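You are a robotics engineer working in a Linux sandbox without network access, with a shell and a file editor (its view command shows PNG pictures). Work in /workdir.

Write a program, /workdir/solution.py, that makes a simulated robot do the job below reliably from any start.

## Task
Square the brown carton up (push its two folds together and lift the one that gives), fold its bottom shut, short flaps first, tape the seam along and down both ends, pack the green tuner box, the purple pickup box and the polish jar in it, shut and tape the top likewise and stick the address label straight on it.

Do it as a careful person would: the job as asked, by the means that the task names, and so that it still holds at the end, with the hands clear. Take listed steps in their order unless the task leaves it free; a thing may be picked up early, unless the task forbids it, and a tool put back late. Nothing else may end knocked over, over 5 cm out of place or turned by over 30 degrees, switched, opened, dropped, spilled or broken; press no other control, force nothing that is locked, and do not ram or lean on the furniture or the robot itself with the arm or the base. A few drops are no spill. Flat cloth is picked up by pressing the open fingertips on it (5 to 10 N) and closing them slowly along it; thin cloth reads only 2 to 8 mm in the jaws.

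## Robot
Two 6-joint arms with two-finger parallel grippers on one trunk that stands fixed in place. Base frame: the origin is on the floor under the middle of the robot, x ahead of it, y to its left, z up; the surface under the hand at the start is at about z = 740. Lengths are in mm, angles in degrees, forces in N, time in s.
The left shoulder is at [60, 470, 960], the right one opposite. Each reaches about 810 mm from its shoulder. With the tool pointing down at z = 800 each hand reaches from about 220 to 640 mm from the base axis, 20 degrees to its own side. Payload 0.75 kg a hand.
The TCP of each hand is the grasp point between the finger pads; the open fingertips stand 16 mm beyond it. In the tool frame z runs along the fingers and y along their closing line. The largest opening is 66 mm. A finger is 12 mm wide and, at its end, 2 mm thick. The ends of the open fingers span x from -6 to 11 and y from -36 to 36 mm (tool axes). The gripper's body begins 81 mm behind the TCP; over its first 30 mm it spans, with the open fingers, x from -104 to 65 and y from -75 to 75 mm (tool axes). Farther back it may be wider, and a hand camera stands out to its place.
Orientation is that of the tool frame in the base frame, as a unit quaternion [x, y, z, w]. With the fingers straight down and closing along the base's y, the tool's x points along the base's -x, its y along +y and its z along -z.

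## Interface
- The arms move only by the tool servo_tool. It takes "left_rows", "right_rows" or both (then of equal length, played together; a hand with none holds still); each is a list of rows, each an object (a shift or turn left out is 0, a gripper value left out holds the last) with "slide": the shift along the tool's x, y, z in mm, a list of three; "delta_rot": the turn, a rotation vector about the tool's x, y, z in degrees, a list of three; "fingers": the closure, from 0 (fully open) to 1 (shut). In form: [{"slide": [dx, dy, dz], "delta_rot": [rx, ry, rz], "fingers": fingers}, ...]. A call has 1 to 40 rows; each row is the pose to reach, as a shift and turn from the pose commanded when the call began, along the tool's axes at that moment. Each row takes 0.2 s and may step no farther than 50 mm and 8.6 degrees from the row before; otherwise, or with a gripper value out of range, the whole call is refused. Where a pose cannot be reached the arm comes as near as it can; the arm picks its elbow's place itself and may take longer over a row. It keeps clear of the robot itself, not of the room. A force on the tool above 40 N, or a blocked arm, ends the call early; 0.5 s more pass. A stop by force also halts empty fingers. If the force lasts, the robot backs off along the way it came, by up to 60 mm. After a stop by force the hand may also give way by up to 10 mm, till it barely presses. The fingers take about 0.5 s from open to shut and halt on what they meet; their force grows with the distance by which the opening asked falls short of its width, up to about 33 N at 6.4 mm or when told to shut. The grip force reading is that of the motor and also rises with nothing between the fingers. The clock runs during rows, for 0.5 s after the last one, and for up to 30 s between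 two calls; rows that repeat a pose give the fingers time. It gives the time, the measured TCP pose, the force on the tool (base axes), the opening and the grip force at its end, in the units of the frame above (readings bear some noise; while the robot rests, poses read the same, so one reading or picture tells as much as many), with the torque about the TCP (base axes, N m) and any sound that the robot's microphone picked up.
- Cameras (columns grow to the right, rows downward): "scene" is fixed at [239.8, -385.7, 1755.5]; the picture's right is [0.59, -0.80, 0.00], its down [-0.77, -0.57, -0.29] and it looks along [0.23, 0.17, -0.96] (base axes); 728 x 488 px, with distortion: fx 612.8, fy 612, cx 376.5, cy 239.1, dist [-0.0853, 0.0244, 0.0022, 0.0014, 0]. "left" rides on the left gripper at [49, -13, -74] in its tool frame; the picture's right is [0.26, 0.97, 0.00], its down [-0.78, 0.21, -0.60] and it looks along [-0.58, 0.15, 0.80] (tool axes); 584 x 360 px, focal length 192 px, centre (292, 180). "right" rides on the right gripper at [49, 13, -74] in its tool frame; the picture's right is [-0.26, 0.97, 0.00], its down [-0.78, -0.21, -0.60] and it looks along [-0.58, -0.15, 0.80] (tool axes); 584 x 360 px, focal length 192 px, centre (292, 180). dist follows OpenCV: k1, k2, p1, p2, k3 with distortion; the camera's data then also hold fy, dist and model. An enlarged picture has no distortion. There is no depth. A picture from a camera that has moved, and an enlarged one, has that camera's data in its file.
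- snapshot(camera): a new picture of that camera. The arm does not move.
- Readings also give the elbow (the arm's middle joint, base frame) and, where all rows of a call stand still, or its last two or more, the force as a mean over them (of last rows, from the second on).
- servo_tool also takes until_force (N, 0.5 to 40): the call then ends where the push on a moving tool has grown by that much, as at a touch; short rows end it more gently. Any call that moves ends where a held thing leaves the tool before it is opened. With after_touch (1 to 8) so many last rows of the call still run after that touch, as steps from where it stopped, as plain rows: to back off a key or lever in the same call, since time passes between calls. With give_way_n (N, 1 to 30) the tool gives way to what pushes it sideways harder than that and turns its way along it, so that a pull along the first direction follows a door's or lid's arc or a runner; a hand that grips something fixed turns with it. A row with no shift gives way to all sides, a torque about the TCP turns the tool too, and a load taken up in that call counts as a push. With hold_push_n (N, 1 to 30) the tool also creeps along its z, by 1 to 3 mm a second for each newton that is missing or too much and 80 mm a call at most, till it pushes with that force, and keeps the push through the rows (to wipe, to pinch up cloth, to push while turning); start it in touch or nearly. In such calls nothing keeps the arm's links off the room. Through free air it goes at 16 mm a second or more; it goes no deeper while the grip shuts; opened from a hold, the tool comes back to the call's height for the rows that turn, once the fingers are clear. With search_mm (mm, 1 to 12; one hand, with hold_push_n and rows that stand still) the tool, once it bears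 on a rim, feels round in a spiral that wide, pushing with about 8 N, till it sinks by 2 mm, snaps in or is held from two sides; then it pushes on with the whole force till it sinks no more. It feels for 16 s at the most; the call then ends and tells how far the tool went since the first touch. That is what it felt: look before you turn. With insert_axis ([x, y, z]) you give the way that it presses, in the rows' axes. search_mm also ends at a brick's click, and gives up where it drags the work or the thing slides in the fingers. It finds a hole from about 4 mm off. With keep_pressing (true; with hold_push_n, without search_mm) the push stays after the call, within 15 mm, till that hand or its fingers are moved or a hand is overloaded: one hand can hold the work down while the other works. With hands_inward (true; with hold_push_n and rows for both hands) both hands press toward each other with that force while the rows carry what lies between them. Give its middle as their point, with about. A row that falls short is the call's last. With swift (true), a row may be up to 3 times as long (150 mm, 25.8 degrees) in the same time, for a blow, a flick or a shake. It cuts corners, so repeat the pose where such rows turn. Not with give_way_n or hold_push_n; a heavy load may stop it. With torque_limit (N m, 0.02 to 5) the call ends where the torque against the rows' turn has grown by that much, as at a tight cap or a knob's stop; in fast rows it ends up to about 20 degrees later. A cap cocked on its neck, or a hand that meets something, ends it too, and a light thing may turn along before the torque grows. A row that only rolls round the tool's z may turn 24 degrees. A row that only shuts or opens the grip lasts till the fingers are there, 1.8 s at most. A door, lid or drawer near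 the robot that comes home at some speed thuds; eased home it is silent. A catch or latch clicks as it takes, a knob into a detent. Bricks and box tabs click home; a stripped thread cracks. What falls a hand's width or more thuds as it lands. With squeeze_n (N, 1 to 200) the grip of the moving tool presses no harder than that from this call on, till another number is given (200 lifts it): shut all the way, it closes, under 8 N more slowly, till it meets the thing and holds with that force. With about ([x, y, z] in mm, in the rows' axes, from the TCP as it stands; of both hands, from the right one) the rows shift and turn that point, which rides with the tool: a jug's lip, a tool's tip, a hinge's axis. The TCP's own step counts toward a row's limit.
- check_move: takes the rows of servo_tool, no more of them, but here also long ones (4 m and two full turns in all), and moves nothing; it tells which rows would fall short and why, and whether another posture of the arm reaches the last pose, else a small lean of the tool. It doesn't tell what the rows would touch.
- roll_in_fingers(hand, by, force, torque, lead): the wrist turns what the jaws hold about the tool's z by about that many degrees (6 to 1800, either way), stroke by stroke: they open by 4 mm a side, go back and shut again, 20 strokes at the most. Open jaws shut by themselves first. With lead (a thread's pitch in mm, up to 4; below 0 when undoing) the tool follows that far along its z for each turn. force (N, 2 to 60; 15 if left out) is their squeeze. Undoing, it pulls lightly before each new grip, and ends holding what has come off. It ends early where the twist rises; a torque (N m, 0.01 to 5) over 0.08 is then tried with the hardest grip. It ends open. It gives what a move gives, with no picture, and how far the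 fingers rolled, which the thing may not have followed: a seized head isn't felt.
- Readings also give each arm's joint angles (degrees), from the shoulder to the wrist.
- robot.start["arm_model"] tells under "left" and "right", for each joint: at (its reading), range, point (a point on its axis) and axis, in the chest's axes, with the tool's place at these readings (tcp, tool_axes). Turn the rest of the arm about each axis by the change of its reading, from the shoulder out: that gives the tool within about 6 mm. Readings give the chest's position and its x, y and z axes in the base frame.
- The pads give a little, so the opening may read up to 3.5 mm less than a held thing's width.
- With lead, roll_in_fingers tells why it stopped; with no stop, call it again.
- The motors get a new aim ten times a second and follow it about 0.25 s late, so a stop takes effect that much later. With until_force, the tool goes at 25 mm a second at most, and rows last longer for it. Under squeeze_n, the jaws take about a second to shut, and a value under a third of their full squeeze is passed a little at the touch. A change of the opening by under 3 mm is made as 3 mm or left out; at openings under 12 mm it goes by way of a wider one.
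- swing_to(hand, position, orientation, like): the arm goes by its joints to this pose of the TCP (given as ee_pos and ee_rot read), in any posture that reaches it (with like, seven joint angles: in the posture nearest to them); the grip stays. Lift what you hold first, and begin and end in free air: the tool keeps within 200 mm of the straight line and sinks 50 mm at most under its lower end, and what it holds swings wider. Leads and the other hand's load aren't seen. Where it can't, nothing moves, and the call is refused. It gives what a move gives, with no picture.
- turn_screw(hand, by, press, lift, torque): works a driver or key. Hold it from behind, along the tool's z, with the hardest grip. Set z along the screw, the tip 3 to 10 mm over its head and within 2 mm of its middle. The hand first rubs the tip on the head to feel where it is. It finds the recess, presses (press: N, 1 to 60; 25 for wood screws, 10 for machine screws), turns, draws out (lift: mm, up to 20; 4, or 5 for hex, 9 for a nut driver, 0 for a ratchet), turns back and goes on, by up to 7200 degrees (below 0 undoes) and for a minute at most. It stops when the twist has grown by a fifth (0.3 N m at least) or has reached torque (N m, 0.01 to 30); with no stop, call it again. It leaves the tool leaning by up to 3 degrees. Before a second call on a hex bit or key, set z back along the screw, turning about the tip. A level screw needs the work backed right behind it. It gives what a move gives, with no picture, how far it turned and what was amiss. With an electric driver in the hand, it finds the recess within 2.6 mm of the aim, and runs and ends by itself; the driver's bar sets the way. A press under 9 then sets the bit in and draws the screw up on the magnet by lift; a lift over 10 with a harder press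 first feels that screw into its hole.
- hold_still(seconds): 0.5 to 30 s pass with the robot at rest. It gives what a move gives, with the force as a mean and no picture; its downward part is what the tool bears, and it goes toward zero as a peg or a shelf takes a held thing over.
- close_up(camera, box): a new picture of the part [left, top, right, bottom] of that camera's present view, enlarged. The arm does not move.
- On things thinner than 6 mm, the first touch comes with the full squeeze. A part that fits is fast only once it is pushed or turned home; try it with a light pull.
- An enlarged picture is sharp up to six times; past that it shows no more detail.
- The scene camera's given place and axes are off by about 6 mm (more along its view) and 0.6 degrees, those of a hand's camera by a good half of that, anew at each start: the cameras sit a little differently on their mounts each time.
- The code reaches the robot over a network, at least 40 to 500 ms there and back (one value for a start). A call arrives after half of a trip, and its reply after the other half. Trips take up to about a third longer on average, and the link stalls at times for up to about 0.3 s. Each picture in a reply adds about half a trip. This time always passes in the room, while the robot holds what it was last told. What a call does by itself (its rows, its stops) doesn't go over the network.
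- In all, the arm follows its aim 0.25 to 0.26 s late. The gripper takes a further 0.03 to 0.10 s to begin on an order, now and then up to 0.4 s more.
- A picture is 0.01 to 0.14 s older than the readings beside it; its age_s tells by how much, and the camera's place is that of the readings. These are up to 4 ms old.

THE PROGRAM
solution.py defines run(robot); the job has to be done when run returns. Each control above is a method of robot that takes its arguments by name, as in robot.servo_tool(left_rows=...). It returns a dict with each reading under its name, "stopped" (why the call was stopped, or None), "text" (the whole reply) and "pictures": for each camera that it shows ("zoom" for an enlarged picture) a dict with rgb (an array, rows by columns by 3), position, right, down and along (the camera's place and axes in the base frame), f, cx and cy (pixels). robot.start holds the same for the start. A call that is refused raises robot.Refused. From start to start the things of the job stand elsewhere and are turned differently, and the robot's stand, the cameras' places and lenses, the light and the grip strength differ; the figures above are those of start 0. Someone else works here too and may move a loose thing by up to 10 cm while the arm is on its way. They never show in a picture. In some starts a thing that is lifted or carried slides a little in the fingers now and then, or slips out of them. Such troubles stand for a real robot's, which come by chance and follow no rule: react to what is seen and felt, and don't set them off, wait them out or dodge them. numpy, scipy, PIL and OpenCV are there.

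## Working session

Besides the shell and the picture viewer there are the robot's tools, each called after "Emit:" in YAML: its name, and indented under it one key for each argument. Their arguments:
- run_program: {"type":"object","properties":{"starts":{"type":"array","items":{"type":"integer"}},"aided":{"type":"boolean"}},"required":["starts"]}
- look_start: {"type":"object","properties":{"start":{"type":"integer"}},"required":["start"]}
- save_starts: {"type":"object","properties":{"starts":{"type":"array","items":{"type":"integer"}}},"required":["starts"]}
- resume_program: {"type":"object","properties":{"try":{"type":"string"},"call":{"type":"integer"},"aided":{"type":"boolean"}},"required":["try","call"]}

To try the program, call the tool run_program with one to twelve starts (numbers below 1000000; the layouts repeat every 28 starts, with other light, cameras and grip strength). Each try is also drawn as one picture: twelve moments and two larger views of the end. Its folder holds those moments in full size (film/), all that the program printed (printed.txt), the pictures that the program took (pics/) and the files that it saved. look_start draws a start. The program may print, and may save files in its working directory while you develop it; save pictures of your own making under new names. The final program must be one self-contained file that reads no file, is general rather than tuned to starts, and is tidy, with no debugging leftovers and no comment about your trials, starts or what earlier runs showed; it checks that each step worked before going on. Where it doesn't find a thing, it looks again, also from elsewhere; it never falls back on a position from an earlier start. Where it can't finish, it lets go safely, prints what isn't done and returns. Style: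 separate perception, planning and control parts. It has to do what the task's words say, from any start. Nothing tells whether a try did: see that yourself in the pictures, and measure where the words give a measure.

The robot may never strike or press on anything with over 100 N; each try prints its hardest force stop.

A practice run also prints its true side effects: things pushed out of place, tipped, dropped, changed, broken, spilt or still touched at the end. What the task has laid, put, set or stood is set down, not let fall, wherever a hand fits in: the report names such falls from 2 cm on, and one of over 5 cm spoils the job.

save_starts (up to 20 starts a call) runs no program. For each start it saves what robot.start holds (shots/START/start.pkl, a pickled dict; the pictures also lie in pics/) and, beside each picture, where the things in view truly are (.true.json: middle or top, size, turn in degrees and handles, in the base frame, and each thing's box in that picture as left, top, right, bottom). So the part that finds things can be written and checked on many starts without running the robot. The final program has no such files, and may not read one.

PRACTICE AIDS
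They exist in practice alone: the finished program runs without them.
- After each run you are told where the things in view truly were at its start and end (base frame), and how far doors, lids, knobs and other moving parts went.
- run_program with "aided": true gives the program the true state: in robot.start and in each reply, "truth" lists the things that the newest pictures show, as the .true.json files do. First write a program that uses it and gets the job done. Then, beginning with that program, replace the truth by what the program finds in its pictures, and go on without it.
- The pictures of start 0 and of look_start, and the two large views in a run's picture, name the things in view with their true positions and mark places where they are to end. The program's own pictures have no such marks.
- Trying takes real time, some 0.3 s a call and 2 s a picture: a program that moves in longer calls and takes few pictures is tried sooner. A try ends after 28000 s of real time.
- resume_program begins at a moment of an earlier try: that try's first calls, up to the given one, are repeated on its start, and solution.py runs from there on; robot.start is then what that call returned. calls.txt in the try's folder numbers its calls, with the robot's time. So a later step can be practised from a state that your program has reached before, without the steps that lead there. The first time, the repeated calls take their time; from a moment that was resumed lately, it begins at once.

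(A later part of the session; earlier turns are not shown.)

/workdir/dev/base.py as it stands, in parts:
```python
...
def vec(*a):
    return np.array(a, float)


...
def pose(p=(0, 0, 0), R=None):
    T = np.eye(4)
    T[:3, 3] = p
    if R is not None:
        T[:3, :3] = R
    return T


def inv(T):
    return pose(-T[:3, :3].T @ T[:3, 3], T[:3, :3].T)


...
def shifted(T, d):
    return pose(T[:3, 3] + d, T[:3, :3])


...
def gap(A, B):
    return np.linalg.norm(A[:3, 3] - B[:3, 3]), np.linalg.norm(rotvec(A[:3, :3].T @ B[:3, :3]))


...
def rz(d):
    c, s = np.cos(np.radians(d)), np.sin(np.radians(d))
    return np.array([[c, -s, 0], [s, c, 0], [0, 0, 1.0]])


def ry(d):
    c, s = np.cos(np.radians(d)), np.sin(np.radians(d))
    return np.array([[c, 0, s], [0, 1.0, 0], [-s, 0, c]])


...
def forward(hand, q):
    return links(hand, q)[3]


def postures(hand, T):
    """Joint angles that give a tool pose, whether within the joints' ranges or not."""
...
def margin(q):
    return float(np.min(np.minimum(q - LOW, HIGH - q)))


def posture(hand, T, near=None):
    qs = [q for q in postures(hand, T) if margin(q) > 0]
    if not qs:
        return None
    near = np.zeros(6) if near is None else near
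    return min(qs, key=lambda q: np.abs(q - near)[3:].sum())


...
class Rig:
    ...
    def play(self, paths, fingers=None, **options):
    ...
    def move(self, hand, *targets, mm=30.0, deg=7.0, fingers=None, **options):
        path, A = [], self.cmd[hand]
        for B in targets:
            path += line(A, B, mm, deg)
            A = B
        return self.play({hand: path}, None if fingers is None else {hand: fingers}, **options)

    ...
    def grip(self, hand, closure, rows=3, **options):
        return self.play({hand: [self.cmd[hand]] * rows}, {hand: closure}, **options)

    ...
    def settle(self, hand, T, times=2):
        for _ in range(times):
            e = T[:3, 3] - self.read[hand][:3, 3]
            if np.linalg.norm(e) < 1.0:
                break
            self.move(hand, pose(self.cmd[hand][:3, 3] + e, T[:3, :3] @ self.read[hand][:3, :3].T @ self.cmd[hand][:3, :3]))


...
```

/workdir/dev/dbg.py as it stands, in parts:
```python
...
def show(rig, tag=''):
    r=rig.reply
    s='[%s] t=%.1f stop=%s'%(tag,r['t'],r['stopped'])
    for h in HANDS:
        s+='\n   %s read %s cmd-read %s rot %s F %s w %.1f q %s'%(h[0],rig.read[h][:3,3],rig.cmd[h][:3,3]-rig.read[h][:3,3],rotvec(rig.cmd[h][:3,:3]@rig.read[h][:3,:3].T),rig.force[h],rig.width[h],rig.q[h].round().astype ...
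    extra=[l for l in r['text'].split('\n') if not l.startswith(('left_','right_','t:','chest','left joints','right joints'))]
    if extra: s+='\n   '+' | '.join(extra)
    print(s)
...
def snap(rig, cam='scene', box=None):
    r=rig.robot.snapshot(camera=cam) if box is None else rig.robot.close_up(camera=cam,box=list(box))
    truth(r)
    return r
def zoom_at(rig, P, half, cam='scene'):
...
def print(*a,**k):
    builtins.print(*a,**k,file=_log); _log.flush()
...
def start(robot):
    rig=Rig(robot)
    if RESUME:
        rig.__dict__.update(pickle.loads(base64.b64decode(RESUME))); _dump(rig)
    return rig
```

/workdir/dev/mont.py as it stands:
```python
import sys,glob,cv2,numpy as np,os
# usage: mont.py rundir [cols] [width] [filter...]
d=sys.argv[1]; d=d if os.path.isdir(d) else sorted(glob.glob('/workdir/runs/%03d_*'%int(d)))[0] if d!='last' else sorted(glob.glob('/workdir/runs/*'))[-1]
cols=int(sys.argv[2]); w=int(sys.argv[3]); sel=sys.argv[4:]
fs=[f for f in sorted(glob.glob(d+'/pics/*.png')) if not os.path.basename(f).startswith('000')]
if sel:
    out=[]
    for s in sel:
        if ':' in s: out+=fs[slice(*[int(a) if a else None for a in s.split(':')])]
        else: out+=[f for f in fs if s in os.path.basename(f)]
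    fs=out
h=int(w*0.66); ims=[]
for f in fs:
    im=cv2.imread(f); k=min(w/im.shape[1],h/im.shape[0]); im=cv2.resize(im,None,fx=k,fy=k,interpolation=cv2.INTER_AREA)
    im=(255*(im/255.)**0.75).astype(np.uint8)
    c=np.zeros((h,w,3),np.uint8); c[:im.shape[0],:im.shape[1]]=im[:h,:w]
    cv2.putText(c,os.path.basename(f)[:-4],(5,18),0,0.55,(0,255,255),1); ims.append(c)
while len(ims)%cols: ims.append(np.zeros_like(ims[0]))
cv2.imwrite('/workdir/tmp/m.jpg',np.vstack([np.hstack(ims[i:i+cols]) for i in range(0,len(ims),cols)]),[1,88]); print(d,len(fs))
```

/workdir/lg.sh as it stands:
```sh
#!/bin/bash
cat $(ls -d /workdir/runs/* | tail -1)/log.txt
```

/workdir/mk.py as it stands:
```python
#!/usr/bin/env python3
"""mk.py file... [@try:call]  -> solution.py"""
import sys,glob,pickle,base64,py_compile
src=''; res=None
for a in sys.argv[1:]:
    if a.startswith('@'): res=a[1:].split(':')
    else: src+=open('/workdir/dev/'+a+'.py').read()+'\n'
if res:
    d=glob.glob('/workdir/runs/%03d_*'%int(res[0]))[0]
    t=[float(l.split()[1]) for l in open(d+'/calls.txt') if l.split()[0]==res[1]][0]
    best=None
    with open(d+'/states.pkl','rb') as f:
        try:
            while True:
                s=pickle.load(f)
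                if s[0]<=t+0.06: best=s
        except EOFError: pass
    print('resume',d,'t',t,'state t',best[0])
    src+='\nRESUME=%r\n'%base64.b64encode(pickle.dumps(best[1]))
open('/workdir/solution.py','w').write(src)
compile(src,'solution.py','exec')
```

View /workdir/tmp/m.jpg

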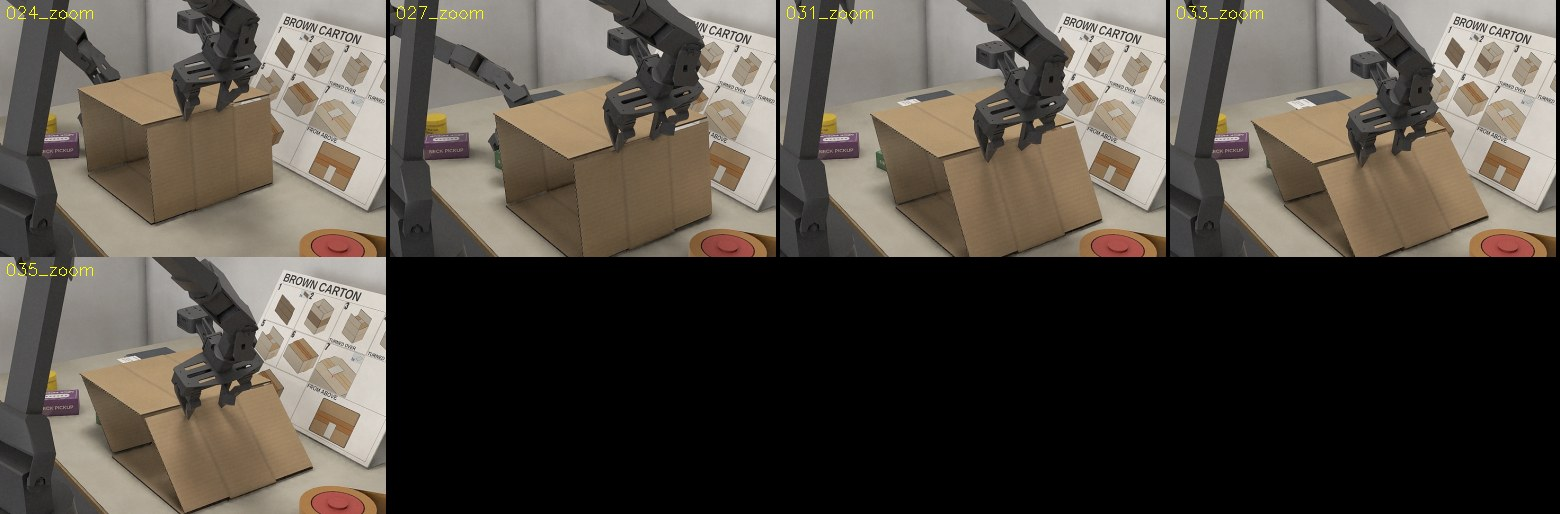

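```bash
cd /workdir; tail -3 runs/010_start4/calls.txt; cat > dev/e2.py <<'EOF'
def run(robot):
    rig=start(robot); show(rig,'resume')
    BOX=(200,150,560,390)
    T=rig.cmd['right']
    rig.move('right',shifted(T,(0,-25,25)),shifted(T,(0,-60,45)),shifted(T,(0,-90,90)),mm=5); show(rig,'up')
    snap(rig,'scene',BOX)
EOF
./mk.py base dbg e2 @10:27
```

```text
24 39.2 s close_up
25 41.1 s servo_tool
26 41.3 s close_upTraceback (most recent call last):
  File "/workdir/./mk.py", line 10, in <module>
    t=[float(l.split()[1]) for l in open(d+'/calls.txt') if l.split()[0]==res[1]][0]
      ~~~~~~~~~~~~~~~~~~~~~~~~~~~~~~~~~~~~~~~~~~~~~~~~~~~~~~~~~~~~~~~~~~~~~~~~~~~^^^
IndexError: list index out of range
```

Emit:
resume_program:
  try: "010_start4"
  call: 27
  aided: true

```text
refused: call: 1 to 26 in that try
```

```bash
cd /workdir; ./mk.py base dbg e2 @10:26
```

```text
resume /workdir/runs/010_start4 t 41.3 state t 41.1
```

Emit:
resume_program:
  try: "010_start4"
  call: 26
  aided: true

```text
start 4: the program ran to its end; ended at 48 s after 2 calls; force stops 1, the hardest at 40 N; side effects: none; picture: runs/011_start4/film.png
truly, at the start (base frame, mm): brown carton middle [445.0, -115.0, 742.0], turned -90.0 degrees; green tuner box middle [444.0, 108.0, 757.0], turned 102.0 degrees; brown carton inside top [400.0, -115.0, 828.0], turned -90.0 degrees; purple pickup box middle [332.0, 126.0, 759.0], turned 155.0 degrees; polish jar middle [353.0, 249.0, 761.0], turned -56.0 degrees; address label middle [516.0, 125.0, 815.0], turned -90.0 degrees; label feeder middle [576.0, 125.0, 777.0], turned -90.0 degrees; brown carton left bottom flap middle [355.0, -80.0, 749.0], turned to 0.0 degrees (shut 90.0, open 0.0); brown carton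 front bottom flap middle [351.0, -115.0, 742.0], turned to 0.0 degrees (shut 90.0, open 0.0); brown carton back bottom flap middle [351.0, -285.0, 752.0], turned to 0.0 degrees (shut 90.0, open 0.0); brown carton left wall middle [445.0, -80.0, 749.0], turned to 2.0 degrees (shut 90.0, open 0.0); brown carton back wall middle [445.0, -285.0, 752.0], turned to 178.0 degrees (shut 90.0, open 0.0); brown carton right bottom flap middle [355.0, -320.0, 745.0], turned to -0.0 degrees (shut 90.0, open 0.0); brown carton right wall middle [445.0, -320.0, 745.0], turned to 2.0 degrees (shut 90.0, open 0.0); brown carton left top flap middle [535.0, -80.0, 749.0], turned to 0.0 degrees (shut 90.0, open 0.0); brown carton front top flap middle [539.0, -115.0, 742.0], turned to 0.0 degrees (shut 90.0, open 0.0)
truly, at the end (base frame, mm): brown carton middle [473.0, -238.0, 742.0], turned -90.0 degrees; green tuner box middle [412.0, -25.0, 757.0], turned 104.0 degrees; purple pickup box middle [332.0, 126.0, 759.0], turned 155.0 degrees; polish jar middle [353.0, 249.0, 761.0], turned -56.0 degrees; address label middle [516.0, 125.0, 815.0], turned -90.0 degrees; brown carton back wall middle [473.0, -251.0, 915.0], turned to 94.2 degrees (shut 90.0, open 0.0); brown carton back bottom flap middle [379.0, -251.0, 915.0], turned to 0.1 degrees (shut 90.0, open 0.0); brown carton right wall middle [474.0, -366.0, 828.0], turned to 85.8 degrees (shut 90.0, open 0.0); brown carton right bottom flap middle [384.0, -366.0, 828.0], turned to 1.5 degrees (shut 90.0, open 0.0); brown carton back top flap middle [567.0, -250.0, 915.0], turned to 0.0 degrees (shut 90.0, open 0.0); brown carton right top flap middle [564.0, -366.0, 828.0], turned to -0.0 degrees (shut 90.0, open 0.0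); brown carton front bottom flap middle [379.0, -239.0, 742.0], turned to 0.0 degrees (shut 90.0, open 0.0); red tape gun middle [464.0, -541.0, 769.0], turned 10.0 degrees; brown carton left wall middle [472.0, -123.0, 829.0], turned to 85.8 degrees (shut 90.0, open 0.0); brown carton left bottom flap middle [382.0, -124.0, 829.0], turned to 1.3 degrees (shut 90.0, open 0.0); brown carton front top flap middle [567.0, -238.0, 742.0], turned to 0.1 degrees (shut 90.0, open 0.0)
truly, parts that move: brown carton left bottom flap turns from 90 (shut) to 0 (open) degrees: 0 at the start, 0 to 2.3 on the way, 1.3 at the end; brown carton front bottom flap turns from 90 (shut) to 0 (open) degrees: 0 at the start, 0 to 1.6 on the way, 0 at the end; brown carton back bottom flap turns from 90 (shut) to 0 (open) degrees: 0 at the start, 0 to 0.1 on the way, 0.1 at the end; brown carton left wall turns from 90 (shut) to 0 (open) degrees: 2 at the start, 2 to 135 on the way, 85.8 at the end; brown carton back wall turns from 90 (shut) to 0 (open) degrees: 178 at the start, 45 to 178 on the way, 94.2 at the end; brown carton right bottom flap turns from 90 (shut) to 0 (open) degrees: -0 at the start, -0.6 to 2.1 on the way, 1.5 at the end; brown carton right wall turns from 90 (shut) to 0 (open) degrees: 2 at the start, 2 to 135 on the way, 85.8 at the end; brown carton left top flap turns from 90 (shut) to 0 (open) degrees: 0 at the start, 0 to 0 on the way, 0 at the end
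```

```bash
cd /workdir; cat >> dev/base.py <<'EOF'


def joint_line(hand, qa, qb, deg=5.0):
    n = max(1, int(np.ceil(np.abs(qb - qa).max() / deg)))
    while True:
        path = [forward(hand, qa + (qb - qa) * i / n) for i in range(n + 1)]
        if all(d < 45 and a < 8 for d, a in (gap(A, B) for A, B in zip(path, path[1:]))):
            return path[1:]
        n += 1
EOF
cat > dev/gun0.py <<'EOF'
ROLLER=vec(105.7,-62.3,0)
GT=pose((-80,-22.5,-5),np.diag([-1.0,1,-1]))
def gun_up(P,psi,lean):
    """gun pose with the roller's centre at P, tool azimuth psi, handle leaning toward travel by lean"""
    a=vec(np.cos(np.radians(psi)),np.sin(np.radians(psi)),0); w=-a
    R=np.column_stack([-Z,np.cross(w,-Z),w])@rz(lean)
    return pose(np.asarray(P,float)-R@ROLLER,R)
EOF
python3 - <<'EOF'
exec(open('dev/base.py').read()); exec(open('dev/gun0.py').read())
np.set_printoptions(precision=0,suppress=True)
for psi in (0,30,45,60,90):
  t=vec(-np.sin(np.radians(psi)),np.cos(np.radians(psi)),0)
  for s,z,lean in ((-135,800,0),(-135,860,0),(0,860,20),(135,860,30),(135,800,60),(135,800,90)):
    T=gun_up(vec(450,-200,z)+s*t,psi,lean)@GT
    print(psi,s,z,lean,T[:3,3],[ (q.round(),round(margin(q))) for q in postures('right',T)])
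EOF
```

```text
0 -135 800 0 [ 455. -375.  986.] [(array([  26.,    5.,  149., -151.,   66.,  -12.]), 24), (array([ 26.,   5., 149.,  29., -66., 168.]), 7)]
0 -135 860 0 [ 455. -375. 1046.] [(array([  26.,   -9.,  146., -146.,   52.,  -22.]), 29), (array([ 26.,  -9., 146.,  34., -52., 158.]), 17)]
0 0 860 20 [ 455. -174. 1048.] [(array([  57.,   13.,  117., -113.,   65.,  -65.]), 57), (array([ 57.,  13., 117.,  67., -65., 115.]), 40)]
0 135 860 30 [ 455.   -7. 1041.] [(array([  67.,   37.,   77., -100.,   69.,  -94.]), 33), (array([ 67.,  37.,  77.,  80., -69.,  86.]), 33)]
0 135 800 60 [455.  76. 927.] [(array([  70.,   65.,   45.,  -97.,   72., -129.]), 5), (array([ 70.,  65.,  45.,  83., -72.,  51.]), 5)]
0 135 800 90 [455. 121. 840.] []
30 -135 800 0 [ 542. -349.  986.] [(array([  4.,  16., 130., 149.,  59.,  17.]), 26), (array([   4.,   16.,  130.,  -31.,  -59., -163.]), 12)]
30 -135 860 0 [ 542. -349. 1046.] [(array([  4.,   6., 127., 145.,  49.,  25.]), 30), (array([   4.,    6.,  127.,  -35.,  -49., -155.]), 20)]
30 0 860 20 [ 441. -175. 1048.] [(array([  43.,    2.,  132., -161.,   46.,  -33.]), 14), (array([ 43.,   2., 132.,  19., -46., 147.]), 28)]
30 135 860 30 [ 358.  -30. 1041.] [(array([  70.,   15.,  116., -128.,   54.,  -67.]), 47), (array([ 70.,  15., 116.,  52., -54., 113.]), 51)]
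30 135 800 60 [316.  41. 927.] [(array([  79.,   38.,  103., -124.,   65.,  -91.]), 32), (array([ 79.,  38., 103.,  56., -65.,  89.]), 32)]
30 135 800 90 [294.  80. 840.] [(array([  82.,   55.,   90., -122.,   69., -120.]), 15), (array([ 82.,  55.,  90.,  58., -69.,  60.]), 15)]
45 -135 800 0 [ 577. -320.  986.] [(array([  1.,  24., 114., 128.,  61.,  32.]), 46), (array([   1.,   24.,  114.,  -52.,  -61., -148.]), 27)]
45 -135 860 0 [ 577. -320. 1046.] [(array([  1.,  16., 112., 123.,  55.,  41.]), 52), (array([   1.,   16.,  112.,  -57.,  -55., -139.]), 36)]
45 0 860 20 [ 435. -178. 1048.] [(array([ 33.,   1., 134., 163.,  46.,  -8.]), 12), (array([ 33.,   1., 134., -17., -46., 172.]), 3)]
45 135 860 30 [ 317.  -60. 1041.] [(array([  67.,    4.,  131., -151.,   49.,  -50.]), 24), (array([ 67.,   4., 131.,  29., -49., 130.]), 45)]
45 135 800 60 [258.  -1. 927.] [(array([  80.,   29.,  124., -142.,   68.,  -76.]), 33), (array([ 80.,  29., 124.,  38., -68., 104.]), 37)]
45 135 800 90 [227.  30. 840.] [(array([  86.,   47.,  114., -137.,   75., -103.]), 23), (array([ 86.,  47., 114.,  43., -75.,  77.]), 23)]
60 -135 800 0 [ 604. -283.  986.] [(array([  2.,  33.,  97., 112.,  66.,  45.]), 37), (array([   2.,   33.,   97.,  -68.,  -66., -135.]), 37)]
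60 -135 860 0 [ 604. -283. 1046.] [(array([  2.,  27.,  95., 108.,  63.,  54.]), 43), (array([   2.,   27.,   95.,  -72.,  -63., -126.]), 42)]
60 0 860 20 [ 430. -183. 1048.] [(array([ 23.,   3., 131., 133.,  55.,  12.]), 42), (array([  23.,    3.,  131.,  -47.,  -55., -168.]), 7)]
60 135 860 30 [ 285.  -99. 1041.] [(array([ 58.,  -5., 143., 177.,  48., -28.]), -2), (array([ 58.,  -5., 143.,  -3., -48., 152.]), 23)]
60 135 800 60 [214. -58. 927.] [(array([  77.,   22.,  143., -162.,   75.,  -65.]), 13), (array([ 77.,  22., 143.,  18., -75., 115.]), 30)]
60 135 800 90 [175. -35. 840.] [(array([  87.,   43.,  135., -153.,   88.,  -91.]), 22), (array([ 87.,  43., 135.,  27., -88.,  89.]), 17)]
90 -135 800 0 [ 625. -195.  986.] [(array([ 8., 57., 51., 92., 83., 72.]), 13), (array([   8.,   57.,   51.,  -88.,  -83., -108.]), 13)]
90 -135 860 0 [ 625. -195. 1046.] [(array([ 8., 52., 47., 91., 83., 80.]), 18), (array([   8.,   52.,   47.,  -89.,  -83., -100.]), 18)]
90 0 860 20 [ 424. -195. 1048.] [(array([ 12.,  15., 113.,  97.,  81.,  31.]), 45), (array([  12.,   15.,  113.,  -83.,  -81., -149.]), 24)]
90 135 860 30 [ 257. -195. 1041.] [(array([ 21.,  -9., 148., 106.,  76.,   9.]), 30), (array([  21.,   -9.,  148.,  -74.,  -76., -171.]), 4)]
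90 135 800 60 [ 174. -195.  927.] [(array([ 33.,  18., 165., 123.,  91., -62.]), 13), (array([ 33.,  18., 165., -57., -91., 118.]), 13)]
90 135 800 90 [ 129. -195.  840.] [(array([  47.,   56.,  161.,  131.,  116., -117.]), 10), (array([  47.,   56.,  161.,  -49., -116.,   63.]), -11)]
```

```bash
cd /workdir; cat > dev/e3.py <<'EOF'
def run(robot):
    rig=start(robot)
    Rg=rz(10); G=pose(vec(464,-541,769)+Rg@vec(36,8,0),Rg)
    T=G@GT
    rig.move('right',shifted(T,(0,0,130)),fingers=0); rig.move('right',shifted(T,(0,0,50)),mm=15); rig.settle('right',shifted(T,(0,0,50))); show(rig,'above')
    snap(rig,'right')
    rig.move('right',shifted(rig.cmd['right'],(0,0,-50)),mm=8); rig.settle('right',T); show(rig,'at')
    rig.grip('right',1,4); show(rig,'shut')
    snap(rig,'right'); zoom_at(rig,(464,-541,800),110)
    rig.move('right',shifted(rig.cmd['right'],(0,0,80)),mm=8); show(rig,'lift')
    snap(rig,'right'); r=zoom_at(rig,(464,-541,840),130)
    rig.move('right',pose((400,-430,1080),T[:3,:3]),mm=20); show(rig,'high')
    U=gun_up((445,-330,900),0,20)@GT
    qb=postures('right',U)[0]; qa=posture('right',rig.cmd['right'])
    print(qa,qb)
    rig.play({'right':joint_line('right',qa,qb,4)}); show(rig,'upright')
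    snap(rig,'right'); zoom_at(rig,(445,-330,950),220)
EOF
./mk.py base dbg gun0 e3
```

```text
(no output)
```

Emit:
run_program:
  starts: [4]
  aided: true

```text
start 4: the program ran to its end; ended at 29 s after 18 calls; force stops 0; side effects: pc gun is still touched; picture: runs/012_start4/film.png
truly, at the start (base frame, mm): brown carton middle [445.0, -115.0, 742.0], turned -90.0 degrees; green tuner box middle [444.0, 108.0, 757.0], turned 102.0 degrees; brown carton inside top [400.0, -115.0, 828.0], turned -90.0 degrees; purple pickup box middle [332.0, 126.0, 759.0], turned 155.0 degrees; polish jar middle [353.0, 249.0, 761.0], turned -56.0 degrees; address label middle [516.0, 125.0, 815.0], turned -90.0 degrees; label feeder middle [576.0, 125.0, 777.0], turned -90.0 degrees; brown carton left bottom flap middle [355.0, -80.0, 749.0], turned to 0.0 degrees (shut 90.0, open 0.0); brown carton front bottom flap middle [351.0, -115.0, 742.0], turned to 0.0 degrees (shut 90.0, open 0.0); brown carton back bottom flap middle [351.0, -285.0, 752.0], turned to 0.0 degrees (shut 90.0, open 0.0); brown carton left wall middle [445.0, -80.0, 749.0], turned to 2.0 degrees (shut 90.0, open 0.0); brown carton back wall middle [445.0, -285.0, 752.0], turned to 178.0 degrees (shut 90.0, open 0.0); brown carton right bottom flap middle [355.0, -320.0, 745.0], turned to -0.0 degrees (shut 90.0, open 0.0); brown carton right wall middle [445.0, -320.0, 745.0], turned to 2.0 degrees (shut 90.0, open 0.0); brown carton left top flap middle [535.0, -80.0, 749.0], turned to 0.0 degrees (shut 90.0, open 0.0); brown carton front top flap middle [539.0, -115.0, 742.0], turned to 0.0 degrees (shut 90.0, open 0.0)
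truly, at the end (base frame, mm): brown carton middle [445.0, -115.0, 742.0], turned -90.0 degrees; green tuner box middle [444.0, 108.0, 757.0], turned 102.0 degrees; brown carton inside top [400.0, -115.0, 828.0], turned -90.0 degrees; purple pickup box middle [332.0, 126.0, 759.0], turned 155.0 degrees; polish jar middle [353.0, 249.0, 761.0], turned -56.0 degrees; address label middle [516.0, 125.0, 815.0], turned -90.0 degrees; red tape gun middle [471.0, -335.0, 1041.0], turned -34.0 degrees; label feeder middle [576.0, 125.0, 777.0], turned -90.0 degrees; brown carton back wall middle [445.0, -285.0, 752.0], turned to 178.0 degrees (shut 90.0, open 0.0); brown carton right wall middle [445.0, -320.0, 745.0], turned to 2.0 degrees (shut 90.0, open 0.0); brown carton left bottom flap middle [355.0, -80.0, 749.0], turned to 0.0 degrees (shut 90.0, open 0.0); brown carton back top flap middle [539.0, -285.0, 752.0], turned to 0.0 degrees (shut 90.0, open 0.0); brown carton left wall middle [445.0, -80.0, 749.0], turned to 2.0 degrees (shut 90.0, open 0.0); brown carton back bottom flap middle [351.0, -285.0, 752.0], turned to 0.0 degrees (shut 90.0, open 0.0); brown carton right top flap middle [535.0, -320.0, 745.0], turned to -0.0 degrees (shut 90.0, open 0.0); brown carton right bottom flap middle [355.0, -320.0, 745.0], turned to -0.0 degrees (shut 90.0, open 0.0)
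truly, parts that move: brown carton left bottom flap turns from 90 (shut) to 0 (open) degrees: 0 at the start, 0 to 0 on the way, 0 at the end; brown carton front bottom flap turns from 90 (shut) to 0 (open) degrees: 0 at the start, 0 to 0 on the way, 0 at the end; brown carton back bottom flap turns from 90 (shut) to 0 (open) degrees: 0 at the start, 0 to 0 on the way, 0 at the end; brown carton left wall turns from 90 (shut) to 0 (open) degrees: 2 at the start, 2 to 2 on the way, 2 at the end; brown carton back wall turns from 90 (shut) to 0 (open) degrees: 178 at the start, 178 to 178 on the way, 178 at the end; brown carton right bottom flap turns from 90 (shut) to 0 (open) degrees: -0 at the start, -0 to -0 on the way, -0 at the end; brown carton right wall turns from 90 (shut) to 0 (open) degrees: 2 at the start, 2 to 2 on the way, 2 at the end; brown carton left top flap turns from 90 (shut) to 0 (open) degrees: 0 at the start, 0 to 0 on the way, 0 at the end
```

```bash
cd /workdir; ./lg.sh | grep -v -E "stops so|  l read" | sed 's/\(left\|right\|back\|front\) [a-zA-Z]*=[-0-9]*;\?//g'; python3 dev/mont.py last 4 390
```

```text
[above] t=7.6 stop=None
   r read [ 422.8 -563.6  813.1] cmd-read [-2.8 -3.8 -2.5] rot [-1.   0.7  0.2] F [ 2.4 -0.3  4.1] w 66.0 q [-14  20 114   0  46 -24]
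   truth: C [445.0, -115.0, 742.0] yaw -90.0 tilt 0; red tape gun [464.0, -541.0, 769.0] yaw 10.0 tilt 0;        
[at] t=11.9 stop=None
   r read [ 422.2 -562.2  762.2] cmd-read [-0.5 -4.7  1.5] rot [-1.1 -0.1  0.3] F [ 0.3 -0.2 -0.2] w 66.0 q [-14  27 115   0  38 -24]
[shut] t=13.8 stop=None
   r read [ 422.6 -562.1  762.1] cmd-read [-0.9 -4.8  1.6] rot [-1.2  0.   0.4] F [ 2.7 -0.7  0.9] w 22.5 q [-14  27 115   0  38 -24]
   truth: C [445.0, -115.0, 742.0] yaw -90.0 tilt 0; red tape gun [464.0, -538.0, 769.0] yaw 9.0 tilt 0;        
   truth: C [445.0, -115.0, 742.0] yaw -90.0 tilt 0; red tape gun [464.0, -538.0, 769.0] yaw 9.0 tilt 0;        
[lift] t=17.1 stop=None
   r read [ 411.9 -560.7  824.5] cmd-read [ 9.8 -6.2 19.2] rot [-1.8 -2.5  0. ] F [ -1.3   0.2 -13.6] w 21.8 q [-14  18 114   0  51 -25]
   truth: C [445.0, -115.0, 742.0] yaw -90.0 tilt 0; red tape gun [452.0, -532.0, 815.0] yaw 14.0 tilt 19;        
   truth: C [445.0, -115.0, 742.0] yaw -90.0 tilt 0; red tape gun [452.0, -532.0, 815.0] yaw 14.0 tilt 19;        
[high] t=21.4 stop=None
   r read [ 401.3 -434.2 1064.8] cmd-read [-1.3  4.2 15.2] rot [-0.3 -2.8  0.3] F [  1.   -0.3 -12.9] w 21.8 q [ 6 -1 91  1 93 -4]
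[ 6.7 -3.3 90.   0.  93.3 -3.3] [  41.2   -9.3  135.6 -124.1   52.7  -61.9]
[upright] t=28.5 stop=None
   r read [ 453.8 -306.3 1076.8] cmd-read [-3.8  2.4 11.3] rot [-1.  -1.8  1. ] F [ 9.9  9.7 -7.7] w 21.8 q [  41   -8  135 -123   52  -61]
   truth: C [445.0, -115.0, 742.0] yaw -90.0 tilt 0; red tape gun [471.0, -335.0, 1041.0] yaw -34.0 tilt 117;        
   truth: C [445.0, -115.0, 742.0] yaw -90.0 tilt 0; red tape gun [471.0, -335.0, 1041.0] yaw -34.0 tilt 117;        
/workdir/runs/012_start4 7
```

View /workdir/tmp/m.jpg

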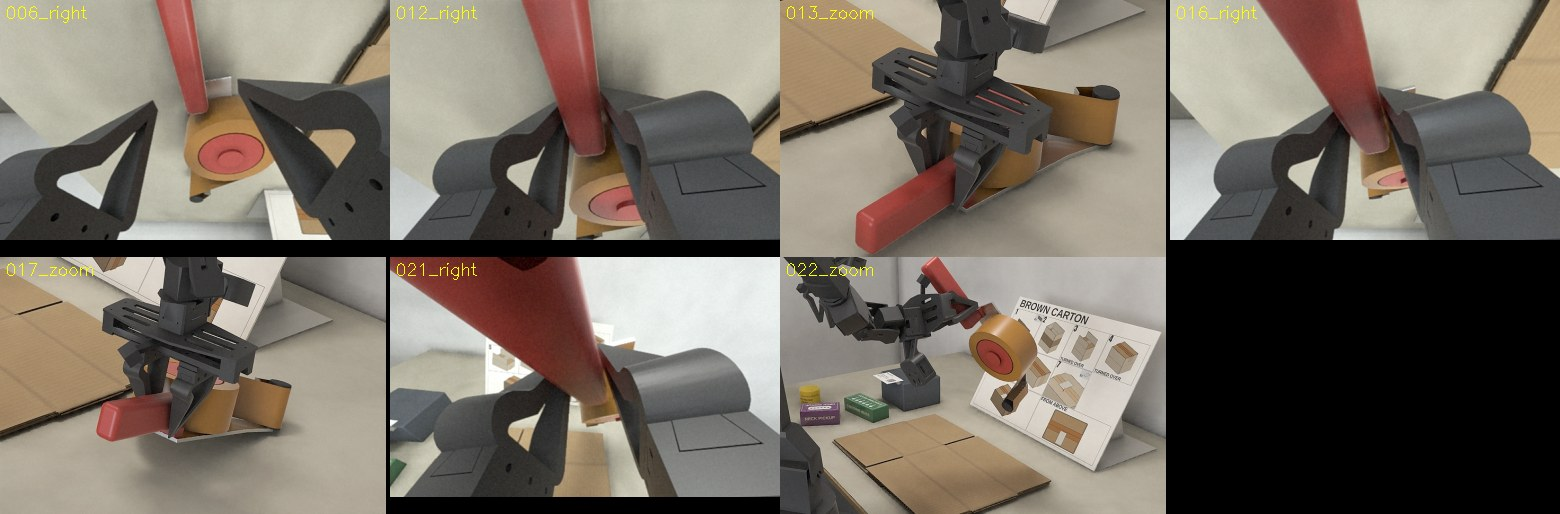

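```bash
cd /workdir; cat >> dev/gun0.py <<'EOF'
def GTd(d,u=-80): return pose((u,-22.5,-3),ry(-d)@np.diag([-1.0,1,-1]))
EOF
cat > dev/e3.py <<'EOF'
def run(robot):
    rig=start(robot)
    K=GTd(29)
    def at(y,z,lean=20,x=445): return gun_up((x,y,z),0,lean)@K
    print(at(-330,800)); print((rig.read['right']@inv(K))[:3]@vec(-36,-8,0,1))
    rig.move('right',at(-330,810),mm=15,deg=3); show(rig,'above')
    zoom_at(rig,(445,-330,850),150)
    for z in (780,765,758):
        rig.move('right',at(-330,z),mm=4); show(rig,'z %d'%z)
    zoom_at(rig,(445,-330,800),90)
    rig.move('right',at(-280,758),mm=5); show(rig,'drag')
    zoom_at(rig,(445,-300,800),90)
    rig.move('right',at(-180,758),mm=5); show(rig,'drag')
    zoom_at(rig,(445,-250,800),120)
    rig.move('right',at(-180,810),mm=5); show(rig,'lift')
    zoom_at(rig,(445,-250,800),120)
EOF
./mk.py base dbg gun0 e3 @12:18
cat > lg.sh <<'EOF'
#!/bin/bash
# lg.sh [l|r|b] [w]: log of the last run; l/r keep one hand; w keeps wall and flap angles
f=$(ls -d /workdir/runs/* | tail -1)/log.txt
case "$1" in r) x="  l read";; l) x="  r read";; *) x="zzzz";; esac
if [ "$2" = w ]; then grep -v -E "stops so|times; it has|$x" $f; else grep -v -E "stops so|times; it has|$x" $f | sed 's/ \?\(left\|right\|back\|front\) [a-zA-Z]*=[-0-9]*;\?//g'; fi | sed 's/ stop=None//' | awk '/^\[/{printf "%s",$0;next}{print}'
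EOF
```

```text
resume /workdir/runs/012_start4 t 29.1 state t 28.5
```

Emit:
resume_program:
  try: "012_start4"
  call: 18
  aided: true

```text
start 4: the program ran to its end; ended at 50 s after 13 calls; force stops 0; side effects: pc gun is still touched; picture: runs/013_start4/film.png
truly, at the start (base frame, mm): brown carton middle [445.0, -115.0, 742.0], turned -90.0 degrees; green tuner box middle [444.0, 108.0, 757.0], turned 102.0 degrees; brown carton inside top [400.0, -115.0, 828.0], turned -90.0 degrees; purple pickup box middle [332.0, 126.0, 759.0], turned 155.0 degrees; polish jar middle [353.0, 249.0, 761.0], turned -56.0 degrees; address label middle [516.0, 125.0, 815.0], turned -90.0 degrees; label feeder middle [576.0, 125.0, 777.0], turned -90.0 degrees; brown carton left bottom flap middle [355.0, -80.0, 749.0], turned to 0.0 degrees (shut 90.0, open 0.0); brown carton front bottom flap middle [351.0, -115.0, 742.0], turned to 0.0 degrees (shut 90.0, open 0.0); brown carton back bottom flap middle [351.0, -285.0, 752.0], turned to 0.0 degrees (shut 90.0, open 0.0); brown carton left wall middle [445.0, -80.0, 749.0], turned to 2.0 degrees (shut 90.0, open 0.0); brown carton back wall middle [445.0, -285.0, 752.0], turned to 178.0 degrees (shut 90.0, open 0.0); brown carton right bottom flap middle [355.0, -320.0, 745.0], turned to -0.0 degrees (shut 90.0, open 0.0); brown carton right wall middle [445.0, -320.0, 745.0], turned to 2.0 degrees (shut 90.0, open 0.0); brown carton left top flap middle [535.0, -80.0, 749.0], turned to 0.0 degrees (shut 90.0, open 0.0); brown carton front top flap middle [539.0, -115.0, 742.0], turned to 0.0 degrees (shut 90.0, open 0.0)
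truly, at the end (base frame, mm): brown carton middle [445.0, -115.0, 742.0], turned -90.0 degrees; green tuner box middle [444.0, 108.0, 757.0], turned 102.0 degrees; brown carton inside top [400.0, -115.0, 828.0], turned -90.0 degrees; purple pickup box middle [332.0, 126.0, 759.0], turned 155.0 degrees; polish jar middle [353.0, 249.0, 761.0], turned -56.0 degrees; address label middle [516.0, 125.0, 815.0], turned -90.0 degrees; red tape gun middle [443.0, -189.0, 938.0], turned -87.0 degrees; brown carton left wall middle [445.0, -80.0, 749.0], turned to 2.0 degrees (shut 90.0, open 0.0); brown carton front top flap middle [539.0, -115.0, 742.0], turned to 0.0 degrees (shut 90.0, open 0.0); brown carton left top flap middle [535.0, -80.0, 749.0], turned to 0.0 degrees (shut 90.0, open 0.0); brown carton front bottom flap middle [351.0, -115.0, 742.0], turned to 0.0 degrees (shut 90.0, open 0.0); brown carton left bottom flap middle [355.0, -80.0, 749.0], turned to 0.0 degrees (shut 90.0, open 0.0); brown carton back wall middle [445.0, -285.0, 752.0], turned to 178.0 degrees (shut 90.0, open 0.0); brown carton back top flap middle [539.0, -285.0, 752.0], turned to 0.0 degrees (shut 90.0, open 0.0); brown carton back bottom flap middle [351.0, -285.0, 752.0], turned to 0.0 degrees (shut 90.0, open 0.0); brown carton right wall middle [445.0, -320.0, 745.0], turned to 2.0 degrees (shut 90.0, open 0.0)
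truly, parts that move: brown carton left bottom flap turns from 90 (shut) to 0 (open) degrees: 0 at the start, 0 to 0 on the way, 0 at the end; brown carton front bottom flap turns from 90 (shut) to 0 (open) degrees: 0 at the start, 0 to 0 on the way, 0 at the end; brown carton back bottom flap turns from 90 (shut) to 0 (open) degrees: 0 at the start, 0 to 0 on the way, 0 at the end; brown carton left wall turns from 90 (shut) to 0 (open) degrees: 2 at the start, 2 to 2 on the way, 2 at the end; brown carton back wall turns from 90 (shut) to 0 (open) degrees: 178 at the start, 178 to 178 on the way, 178 at the end; brown carton right bottom flap turns from 90 (shut) to 0 (open) degrees: -0 at the start, -0 to -0 on the way, 0 at the end; brown carton right wall turns from 90 (shut) to 0 (open) degrees: 2 at the start, 2 to 2 on the way, 2 at the end; brown carton left top flap turns from 90 (shut) to 0 (open) degrees: 0 at the start, 0 to 0 on the way, 0 at the end
```

```bash
cd /workdir; ./lg.sh r; python3 dev/mont.py last 3 520 -5:
```

```text
[[   0.5    0.     0.9  448. ] [   0.3   -0.9   -0.2 -303.9]
 [   0.8    0.3   -0.5  988.1]
 [   0.     0.     0.     1. ]]
[ 470.2 -332.8 1042.7][above] t=31.9   r read [ 444.1 -305.3  996.1] cmd-read [3.9 1.4 2. ] rot [-0.9 -0.2  0.5] F [-8.9 -7.1 -5.2] w 21.8 q [ 43  -3 128 -84  46 -88]
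   truth: C [445.0, -115.0, 742.0] yaw -90.0 tilt 0; red tape gun [441.0, -337.0, 957.0] yaw -84.0 tilt 91;
[z 780] t=35.0   r read [ 447.2 -303.8  971.1] cmd-read [ 0.8 -0.1 -3. ] rot [-1.6  0.2  0.6] F [0.6 2.  2.7] w 21.8 q [ 43   1 130 -90  46 -79]
[z 765] t=36.5   r read [ 447.3 -303.3  956.1] cmd-read [ 0.7 -0.6 -3. ] rot [-1.5  0.1  0.4] F [0.7 2.2 2.1] w 21.8 q [ 43   3 131 -93  46 -75]
[z 758] t=37.6   r read [ 448.3 -301.9  951.2] cmd-read [-0.3 -2.  -5.1] rot [-1.4  0.4  0. ] F [2.1 0.9 4.3] w 21.8 q [ 43   4 131 -95  46 -73]
   truth: C [445.0, -115.0, 746.0] yaw -90.0 tilt 2; red tape gun [445.0, -333.0, 912.0] yaw -82.0 tilt 92;
[drag] t=40.8   r read [ 447.8 -258.5  951.1] cmd-read [ 0.2  4.6 -5. ] rot [ 0.3  0.4 -0.3] F [-6.3 -9.6  4.9] w 21.8 q [ 49   9 124 -89  50 -77]
   truth: C [445.0, -115.0, 746.0] yaw -90.0 tilt 2; red tape gun [445.0, -291.0, 913.0] yaw -82.0 tilt 92;
[drag] t=46.0   r read [ 449.5 -157.4  953.3] cmd-read [-1.5  3.5 -7.2] rot [ 0.4  0.6 -0.3] F [ -6.3 -11.9   4. ] w 21.8 q [ 58  21 105 -78  58 -85]
   truth: C [445.0, -115.0, 742.0] yaw -90.0 tilt 0; red tape gun [447.0, -190.0, 915.0] yaw -81.0 tilt 92;
[lift] t=49.3   r read [ 447.7 -156.5  974.6] cmd-read [ 0.3  2.6 23.5] rot [ 1.5 -1.6  0.4] F [  0.2  -1.3 -13.1] w 21.8 q [ 58  19 102 -73  60 -93]
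   truth: C [445.0, -115.0, 742.0] yaw -90.0 tilt 0; red tape gun [443.0, -189.0, 938.0] yaw -87.0 tilt 90;
/workdir/runs/013_start4 5
```

View /workdir/tmp/m.jpg

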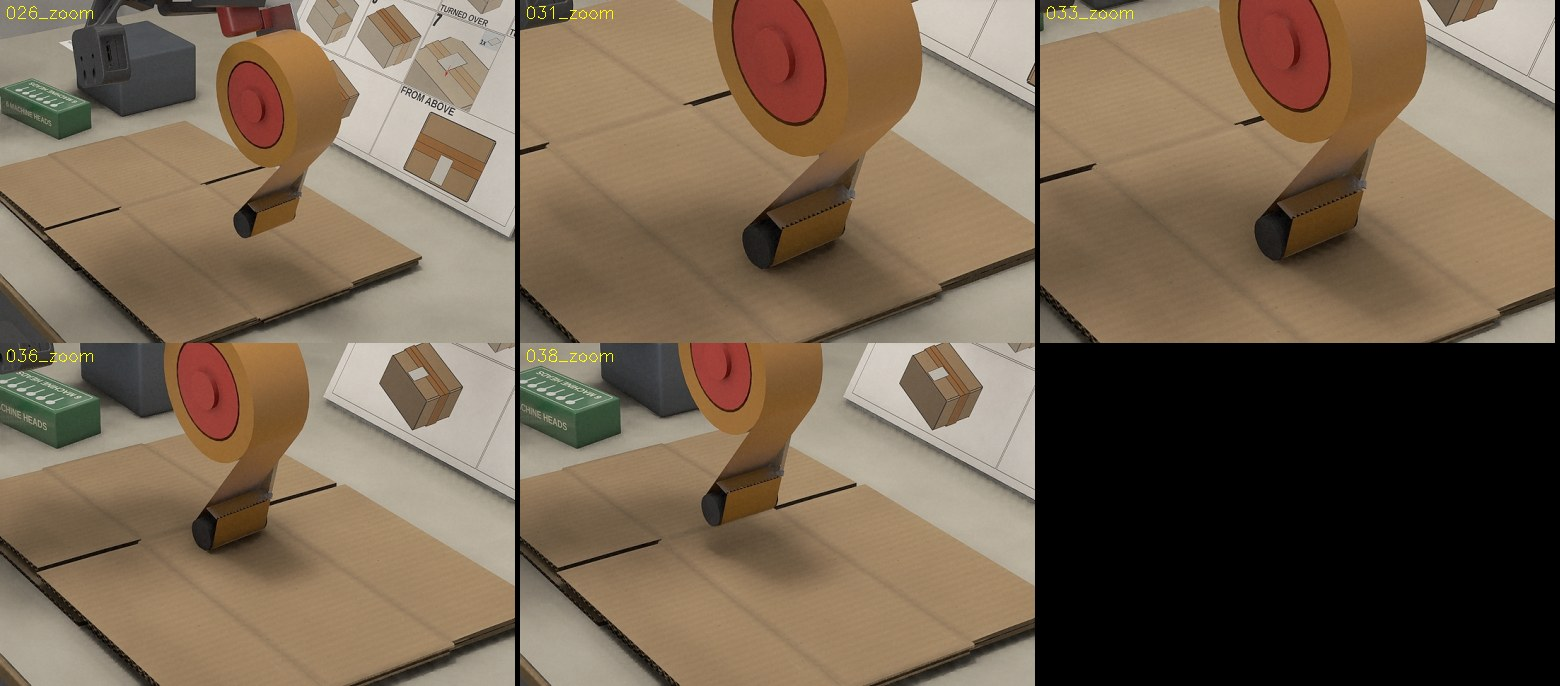

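```bash
cd /workdir; cat > dev/e3.py <<'EOF'
def run(robot):
    rig=start(robot)
    K=GTd(29)
    def at(y,z,lean=20,x=445): return gun_up((x,y,z),0,lean)@K
    for lean,z in ((20,740),(-30,745),(55,745)):
        rig.move('right',at(-280,815,lean),mm=15,deg=3); show(rig,'above %d'%lean)
        rig.move('right',at(-280,z,lean),mm=5); show(rig,'down')
        zoom_at(rig,(445,-250,790),70)
        rig.move('right',at(-200,z,lean),mm=5); show(rig,'drag')
        zoom_at(rig,(445,-250,790),70)
        rig.move('right',at(-200,815,lean),mm=8); show(rig,'lift')
EOF
./mk.py base dbg gun0 e3 @12:18
```

```text
resume /workdir/runs/012_start4 t 29.1 state t 28.5
```

Emit:
resume_program:
  try: "012_start4"
  call: 18
  aided: true

```text
start 4: the program ran to its end; ended at 74 s after 19 calls; force stops 0; side effects: pc gun is still touched; picture: runs/014_start4/film.png
truly, at the start (base frame, mm): brown carton middle [445.0, -115.0, 742.0], turned -90.0 degrees; green tuner box middle [444.0, 108.0, 757.0], turned 102.0 degrees; brown carton inside top [400.0, -115.0, 828.0], turned -90.0 degrees; purple pickup box middle [332.0, 126.0, 759.0], turned 155.0 degrees; polish jar middle [353.0, 249.0, 761.0], turned -56.0 degrees; address label middle [516.0, 125.0, 815.0], turned -90.0 degrees; label feeder middle [576.0, 125.0, 777.0], turned -90.0 degrees; brown carton left bottom flap middle [355.0, -80.0, 749.0], turned to 0.0 degrees (shut 90.0, open 0.0); brown carton front bottom flap middle [351.0, -115.0, 742.0], turned to 0.0 degrees (shut 90.0, open 0.0); brown carton back bottom flap middle [351.0, -285.0, 752.0], turned to 0.0 degrees (shut 90.0, open 0.0); brown carton left wall middle [445.0, -80.0, 749.0], turned to 2.0 degrees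 (shut 90.0, open 0.0); brown carton back wall middle [445.0, -285.0, 752.0], turned to 178.0 degrees (shut 90.0, open 0.0); brown carton right bottom flap middle [355.0, -320.0, 745.0], turned to -0.0 degrees (shut 90.0, open 0.0); brown carton right wall middle [445.0, -320.0, 745.0], turned to 2.0 degrees (shut 90.0, open 0.0); brown carton left top flap middle [535.0, -80.0, 749.0], turned to 0.0 degrees (shut 90.0, open 0.0); brown carton front top flap middle [539.0, -115.0, 742.0], turned to 0.0 degrees (shut 90.0, open 0.0)
truly, at the end (base frame, mm): brown carton middle [445.0, -115.0, 742.0], turned -90.0 degrees; green tuner box middle [444.0, 108.0, 757.0], turned 102.0 degrees; brown carton inside top [400.0, -115.0, 828.0], turned -90.0 degrees; purple pickup box middle [332.0, 126.0, 759.0], turned 155.0 degrees; polish jar middle [353.0, 249.0, 761.0], turned -56.0 degrees; address label middle [516.0, 125.0, 815.0], turned -90.0 degrees; red tape gun middle [448.0, -92.0, 914.0], turned -89.0 degrees; brown carton left wall middle [445.0, -80.0, 749.0], turned to 2.0 degrees (shut 90.0, open 0.0); brown carton left top flap middle [535.0, -80.0, 749.0], turned to 0.0 degrees (shut 90.0, open 0.0); brown carton left bottom flap middle [355.0, -80.0, 749.0], turned to 0.0 degrees (shut 90.0, open 0.0); brown carton front top flap middle [539.0, -115.0, 742.0], turned to 0.0 degrees (shut 90.0, open 0.0); brown carton front bottom flap middle [351.0, -115.0, 742.0], turned to 0.0 degrees (shut 90.0, open 0.0); label feeder middle [576.0, 125.0, 777.0], turned -90.0 degrees; brown carton back wall middle [445.0, -285.0, 752.0], turned to 178.0 degrees (shut 90.0, open 0.0); brown carton back top flap middle [539.0, -285.0, 752.0], turned to 0.0 degrees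 (shut 90.0, open 0.0); brown carton back bottom flap middle [351.0, -285.0, 752.0], turned to 0.0 degrees (shut 90.0, open 0.0)
truly, parts that move: brown carton left bottom flap turns from 90 (shut) to 0 (open) degrees: 0 at the start, 0 to 0 on the way, 0 at the end; brown carton front bottom flap turns from 90 (shut) to 0 (open) degrees: 0 at the start, 0 to 0 on the way, 0 at the end; brown carton back bottom flap turns from 90 (shut) to 0 (open) degrees: 0 at the start, 0 to 0 on the way, 0 at the end; brown carton left wall turns from 90 (shut) to 0 (open) degrees: 2 at the start, 2 to 2 on the way, 2 at the end; brown carton back wall turns from 90 (shut) to 0 (open) degrees: 178 at the start, 178 to 178 on the way, 178 at the end; brown carton right bottom flap turns from 90 (shut) to 0 (open) degrees: -0 at the start, -0 to -0 on the way, 0 at the end; brown carton right wall turns from 90 (shut) to 0 (open) degrees: 2 at the start, 2 to 2 on the way, 2 at the end; brown carton left top flap turns from 90 (shut) to 0 (open) degrees: 0 at the start, 0 to 0 on the way, 0 at the end
```

```bash
cd /workdir; ./lg.sh r; python3 dev/mont.py last 3 520 -6:
```

```text
[above 20] t=32.1   r read [ 445.9 -258.1 1001.2] cmd-read [2.1 4.2 1.9] rot [-1.1 -0.4  0.6] F [-7.  -9.8 -5.1] w 21.8 q [ 49   2 120 -79  51 -90]
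[down] t=35.9   r read [ 453.1 -249.1  950.6] cmd-read [ -5.1  -4.8 -22.5] rot [-0.4  2.4 -1.1] F [ 2.6  3.  17.5] w 21.8 q [ 49  11 124 -92  51 -74]
   truth: C [445.0, -115.0, 746.0] yaw -90.0 tilt 2; red tape gun [450.0, -281.0, 913.0] yaw -82.0 tilt 91;
[drag] t=40.7   r read [ 452.1 -177.6  942.4] cmd-read [ -4.1   3.7 -14.3] rot [ 2.1  1.4 -1.3] F [ -3.9 -11.3   9.5] w 23.2 q [ 57  20 110 -83  57 -82]
   truth: C [445.0, -115.0, 746.0] yaw -90.0 tilt 2; red tape gun [448.0, -216.0, 911.0] yaw -86.0 tilt 89;
[lift] t=43.7   r read [ 447.1 -175.5  981.3] cmd-read [ 0.9  1.6 21.8] rot [ 1.2 -1.6  0.5] F [  1.3  -0.3 -12.4] w 21.8 q [ 57  16 106 -74  59 -93]
[above -30] t=47.6   r read [ 445.6 -376.7  949.2] cmd-read [  2.4 -30.6   6.7] rot [ 6.  -2.1  0.4] F [12.5  5.4 -7.9] w 21.8 q [  14   -8  145 -175   19   24]
   right hand out of reach, approached as far as the arm can: row 16 (row 16: joint 4 at its end (1 is at the shoulder); short by 15.0 mm and 3.0 degrees)
[down] t=50.2   r read [ 448.6 -380.8  929.4] cmd-read [ -0.6 -26.5 -43.5] rot [4.1 0.5 2.3] F [ 3.1 -1.9  7.8] w 21.8 q [  14   -2  148 -175   30   26]
   right hand out of reach, approached as far as the arm can: row 9 (row 9: joint 4 at its end (1 is at the shoulder); short by 6.0 mm and 1.0 degrees)
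   truth: C [445.0, -115.0, 746.0] yaw -90.0 tilt 2; red tape gun [444.0, -374.0, 875.0] yaw 84.0 tilt 92;
[drag] t=54.4   r read [ 449.4 -303.9  921.3] cmd-read [ -1.4 -23.4 -35.4] rot [2.6 0.1 3.1] F [-5.9 -7.8  7.6] w 22.1 q [  32    4  142 -146   34   10]
   truth: C [445.0, -115.0, 742.0] yaw -90.0 tilt 0; red tape gun [442.0, -293.0, 868.0] yaw 89.0 tilt 90;
[lift] t=57.2   r read [ 445.6 -296.6  964.4] cmd-read [  2.4 -30.7  -8.5] rot [ 7.5 -2.1  1.3] F [  0.5   1.1 -12.5] w 21.8 q [  33   -5  137 -121   23  -20]
[above 55] t=63.8   r read [ 450.8 -121.5  957.6] cmd-read [ -2.8 -29.2  -3.5] rot [ 5.1 -0.4  2. ] F [ -6.4 -15.2  -1.6] w 21.8 q [  63   38   82  -77   84 -123]
[down] t=67.3   r read [ 450.3 -124.9  893.1] cmd-read [ -2.3 -25.8  -9. ] rot [ 5.  -0.1  1.6] F [-0.7  0.2  0.1] w 21.8 q [  63   45   85  -79   82 -115]
   truth: C [445.0, -115.0, 742.0] yaw -90.0 tilt 0; red tape gun [446.0, -175.0, 885.0] yaw -88.0 tilt 89;
[drag] t=71.5   r read [455.  -49.7 881.4] cmd-read [ -7.  -21.    2.7] rot [ 6.3 -0.2  1.1] F [ -7.5 -20.6   2.6] w 21.8 q [  66   59   58  -76   87 -127]
   truth: C [445.0, -115.0, 742.0] yaw -90.0 tilt 0; red tape gun [450.0, -100.0, 875.0] yaw -88.0 tilt 89;
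[lift] t=74.4   r read [452.8 -41.9 919.1] cmd-read [ -4.8 -28.8  35. ] rot [ 8.1 -1.2  1.2] F [  0.7  -1.  -11.2] w 21.8 q [  67   57   54  -76   89 -135]
/workdir/runs/014_start4 6
```

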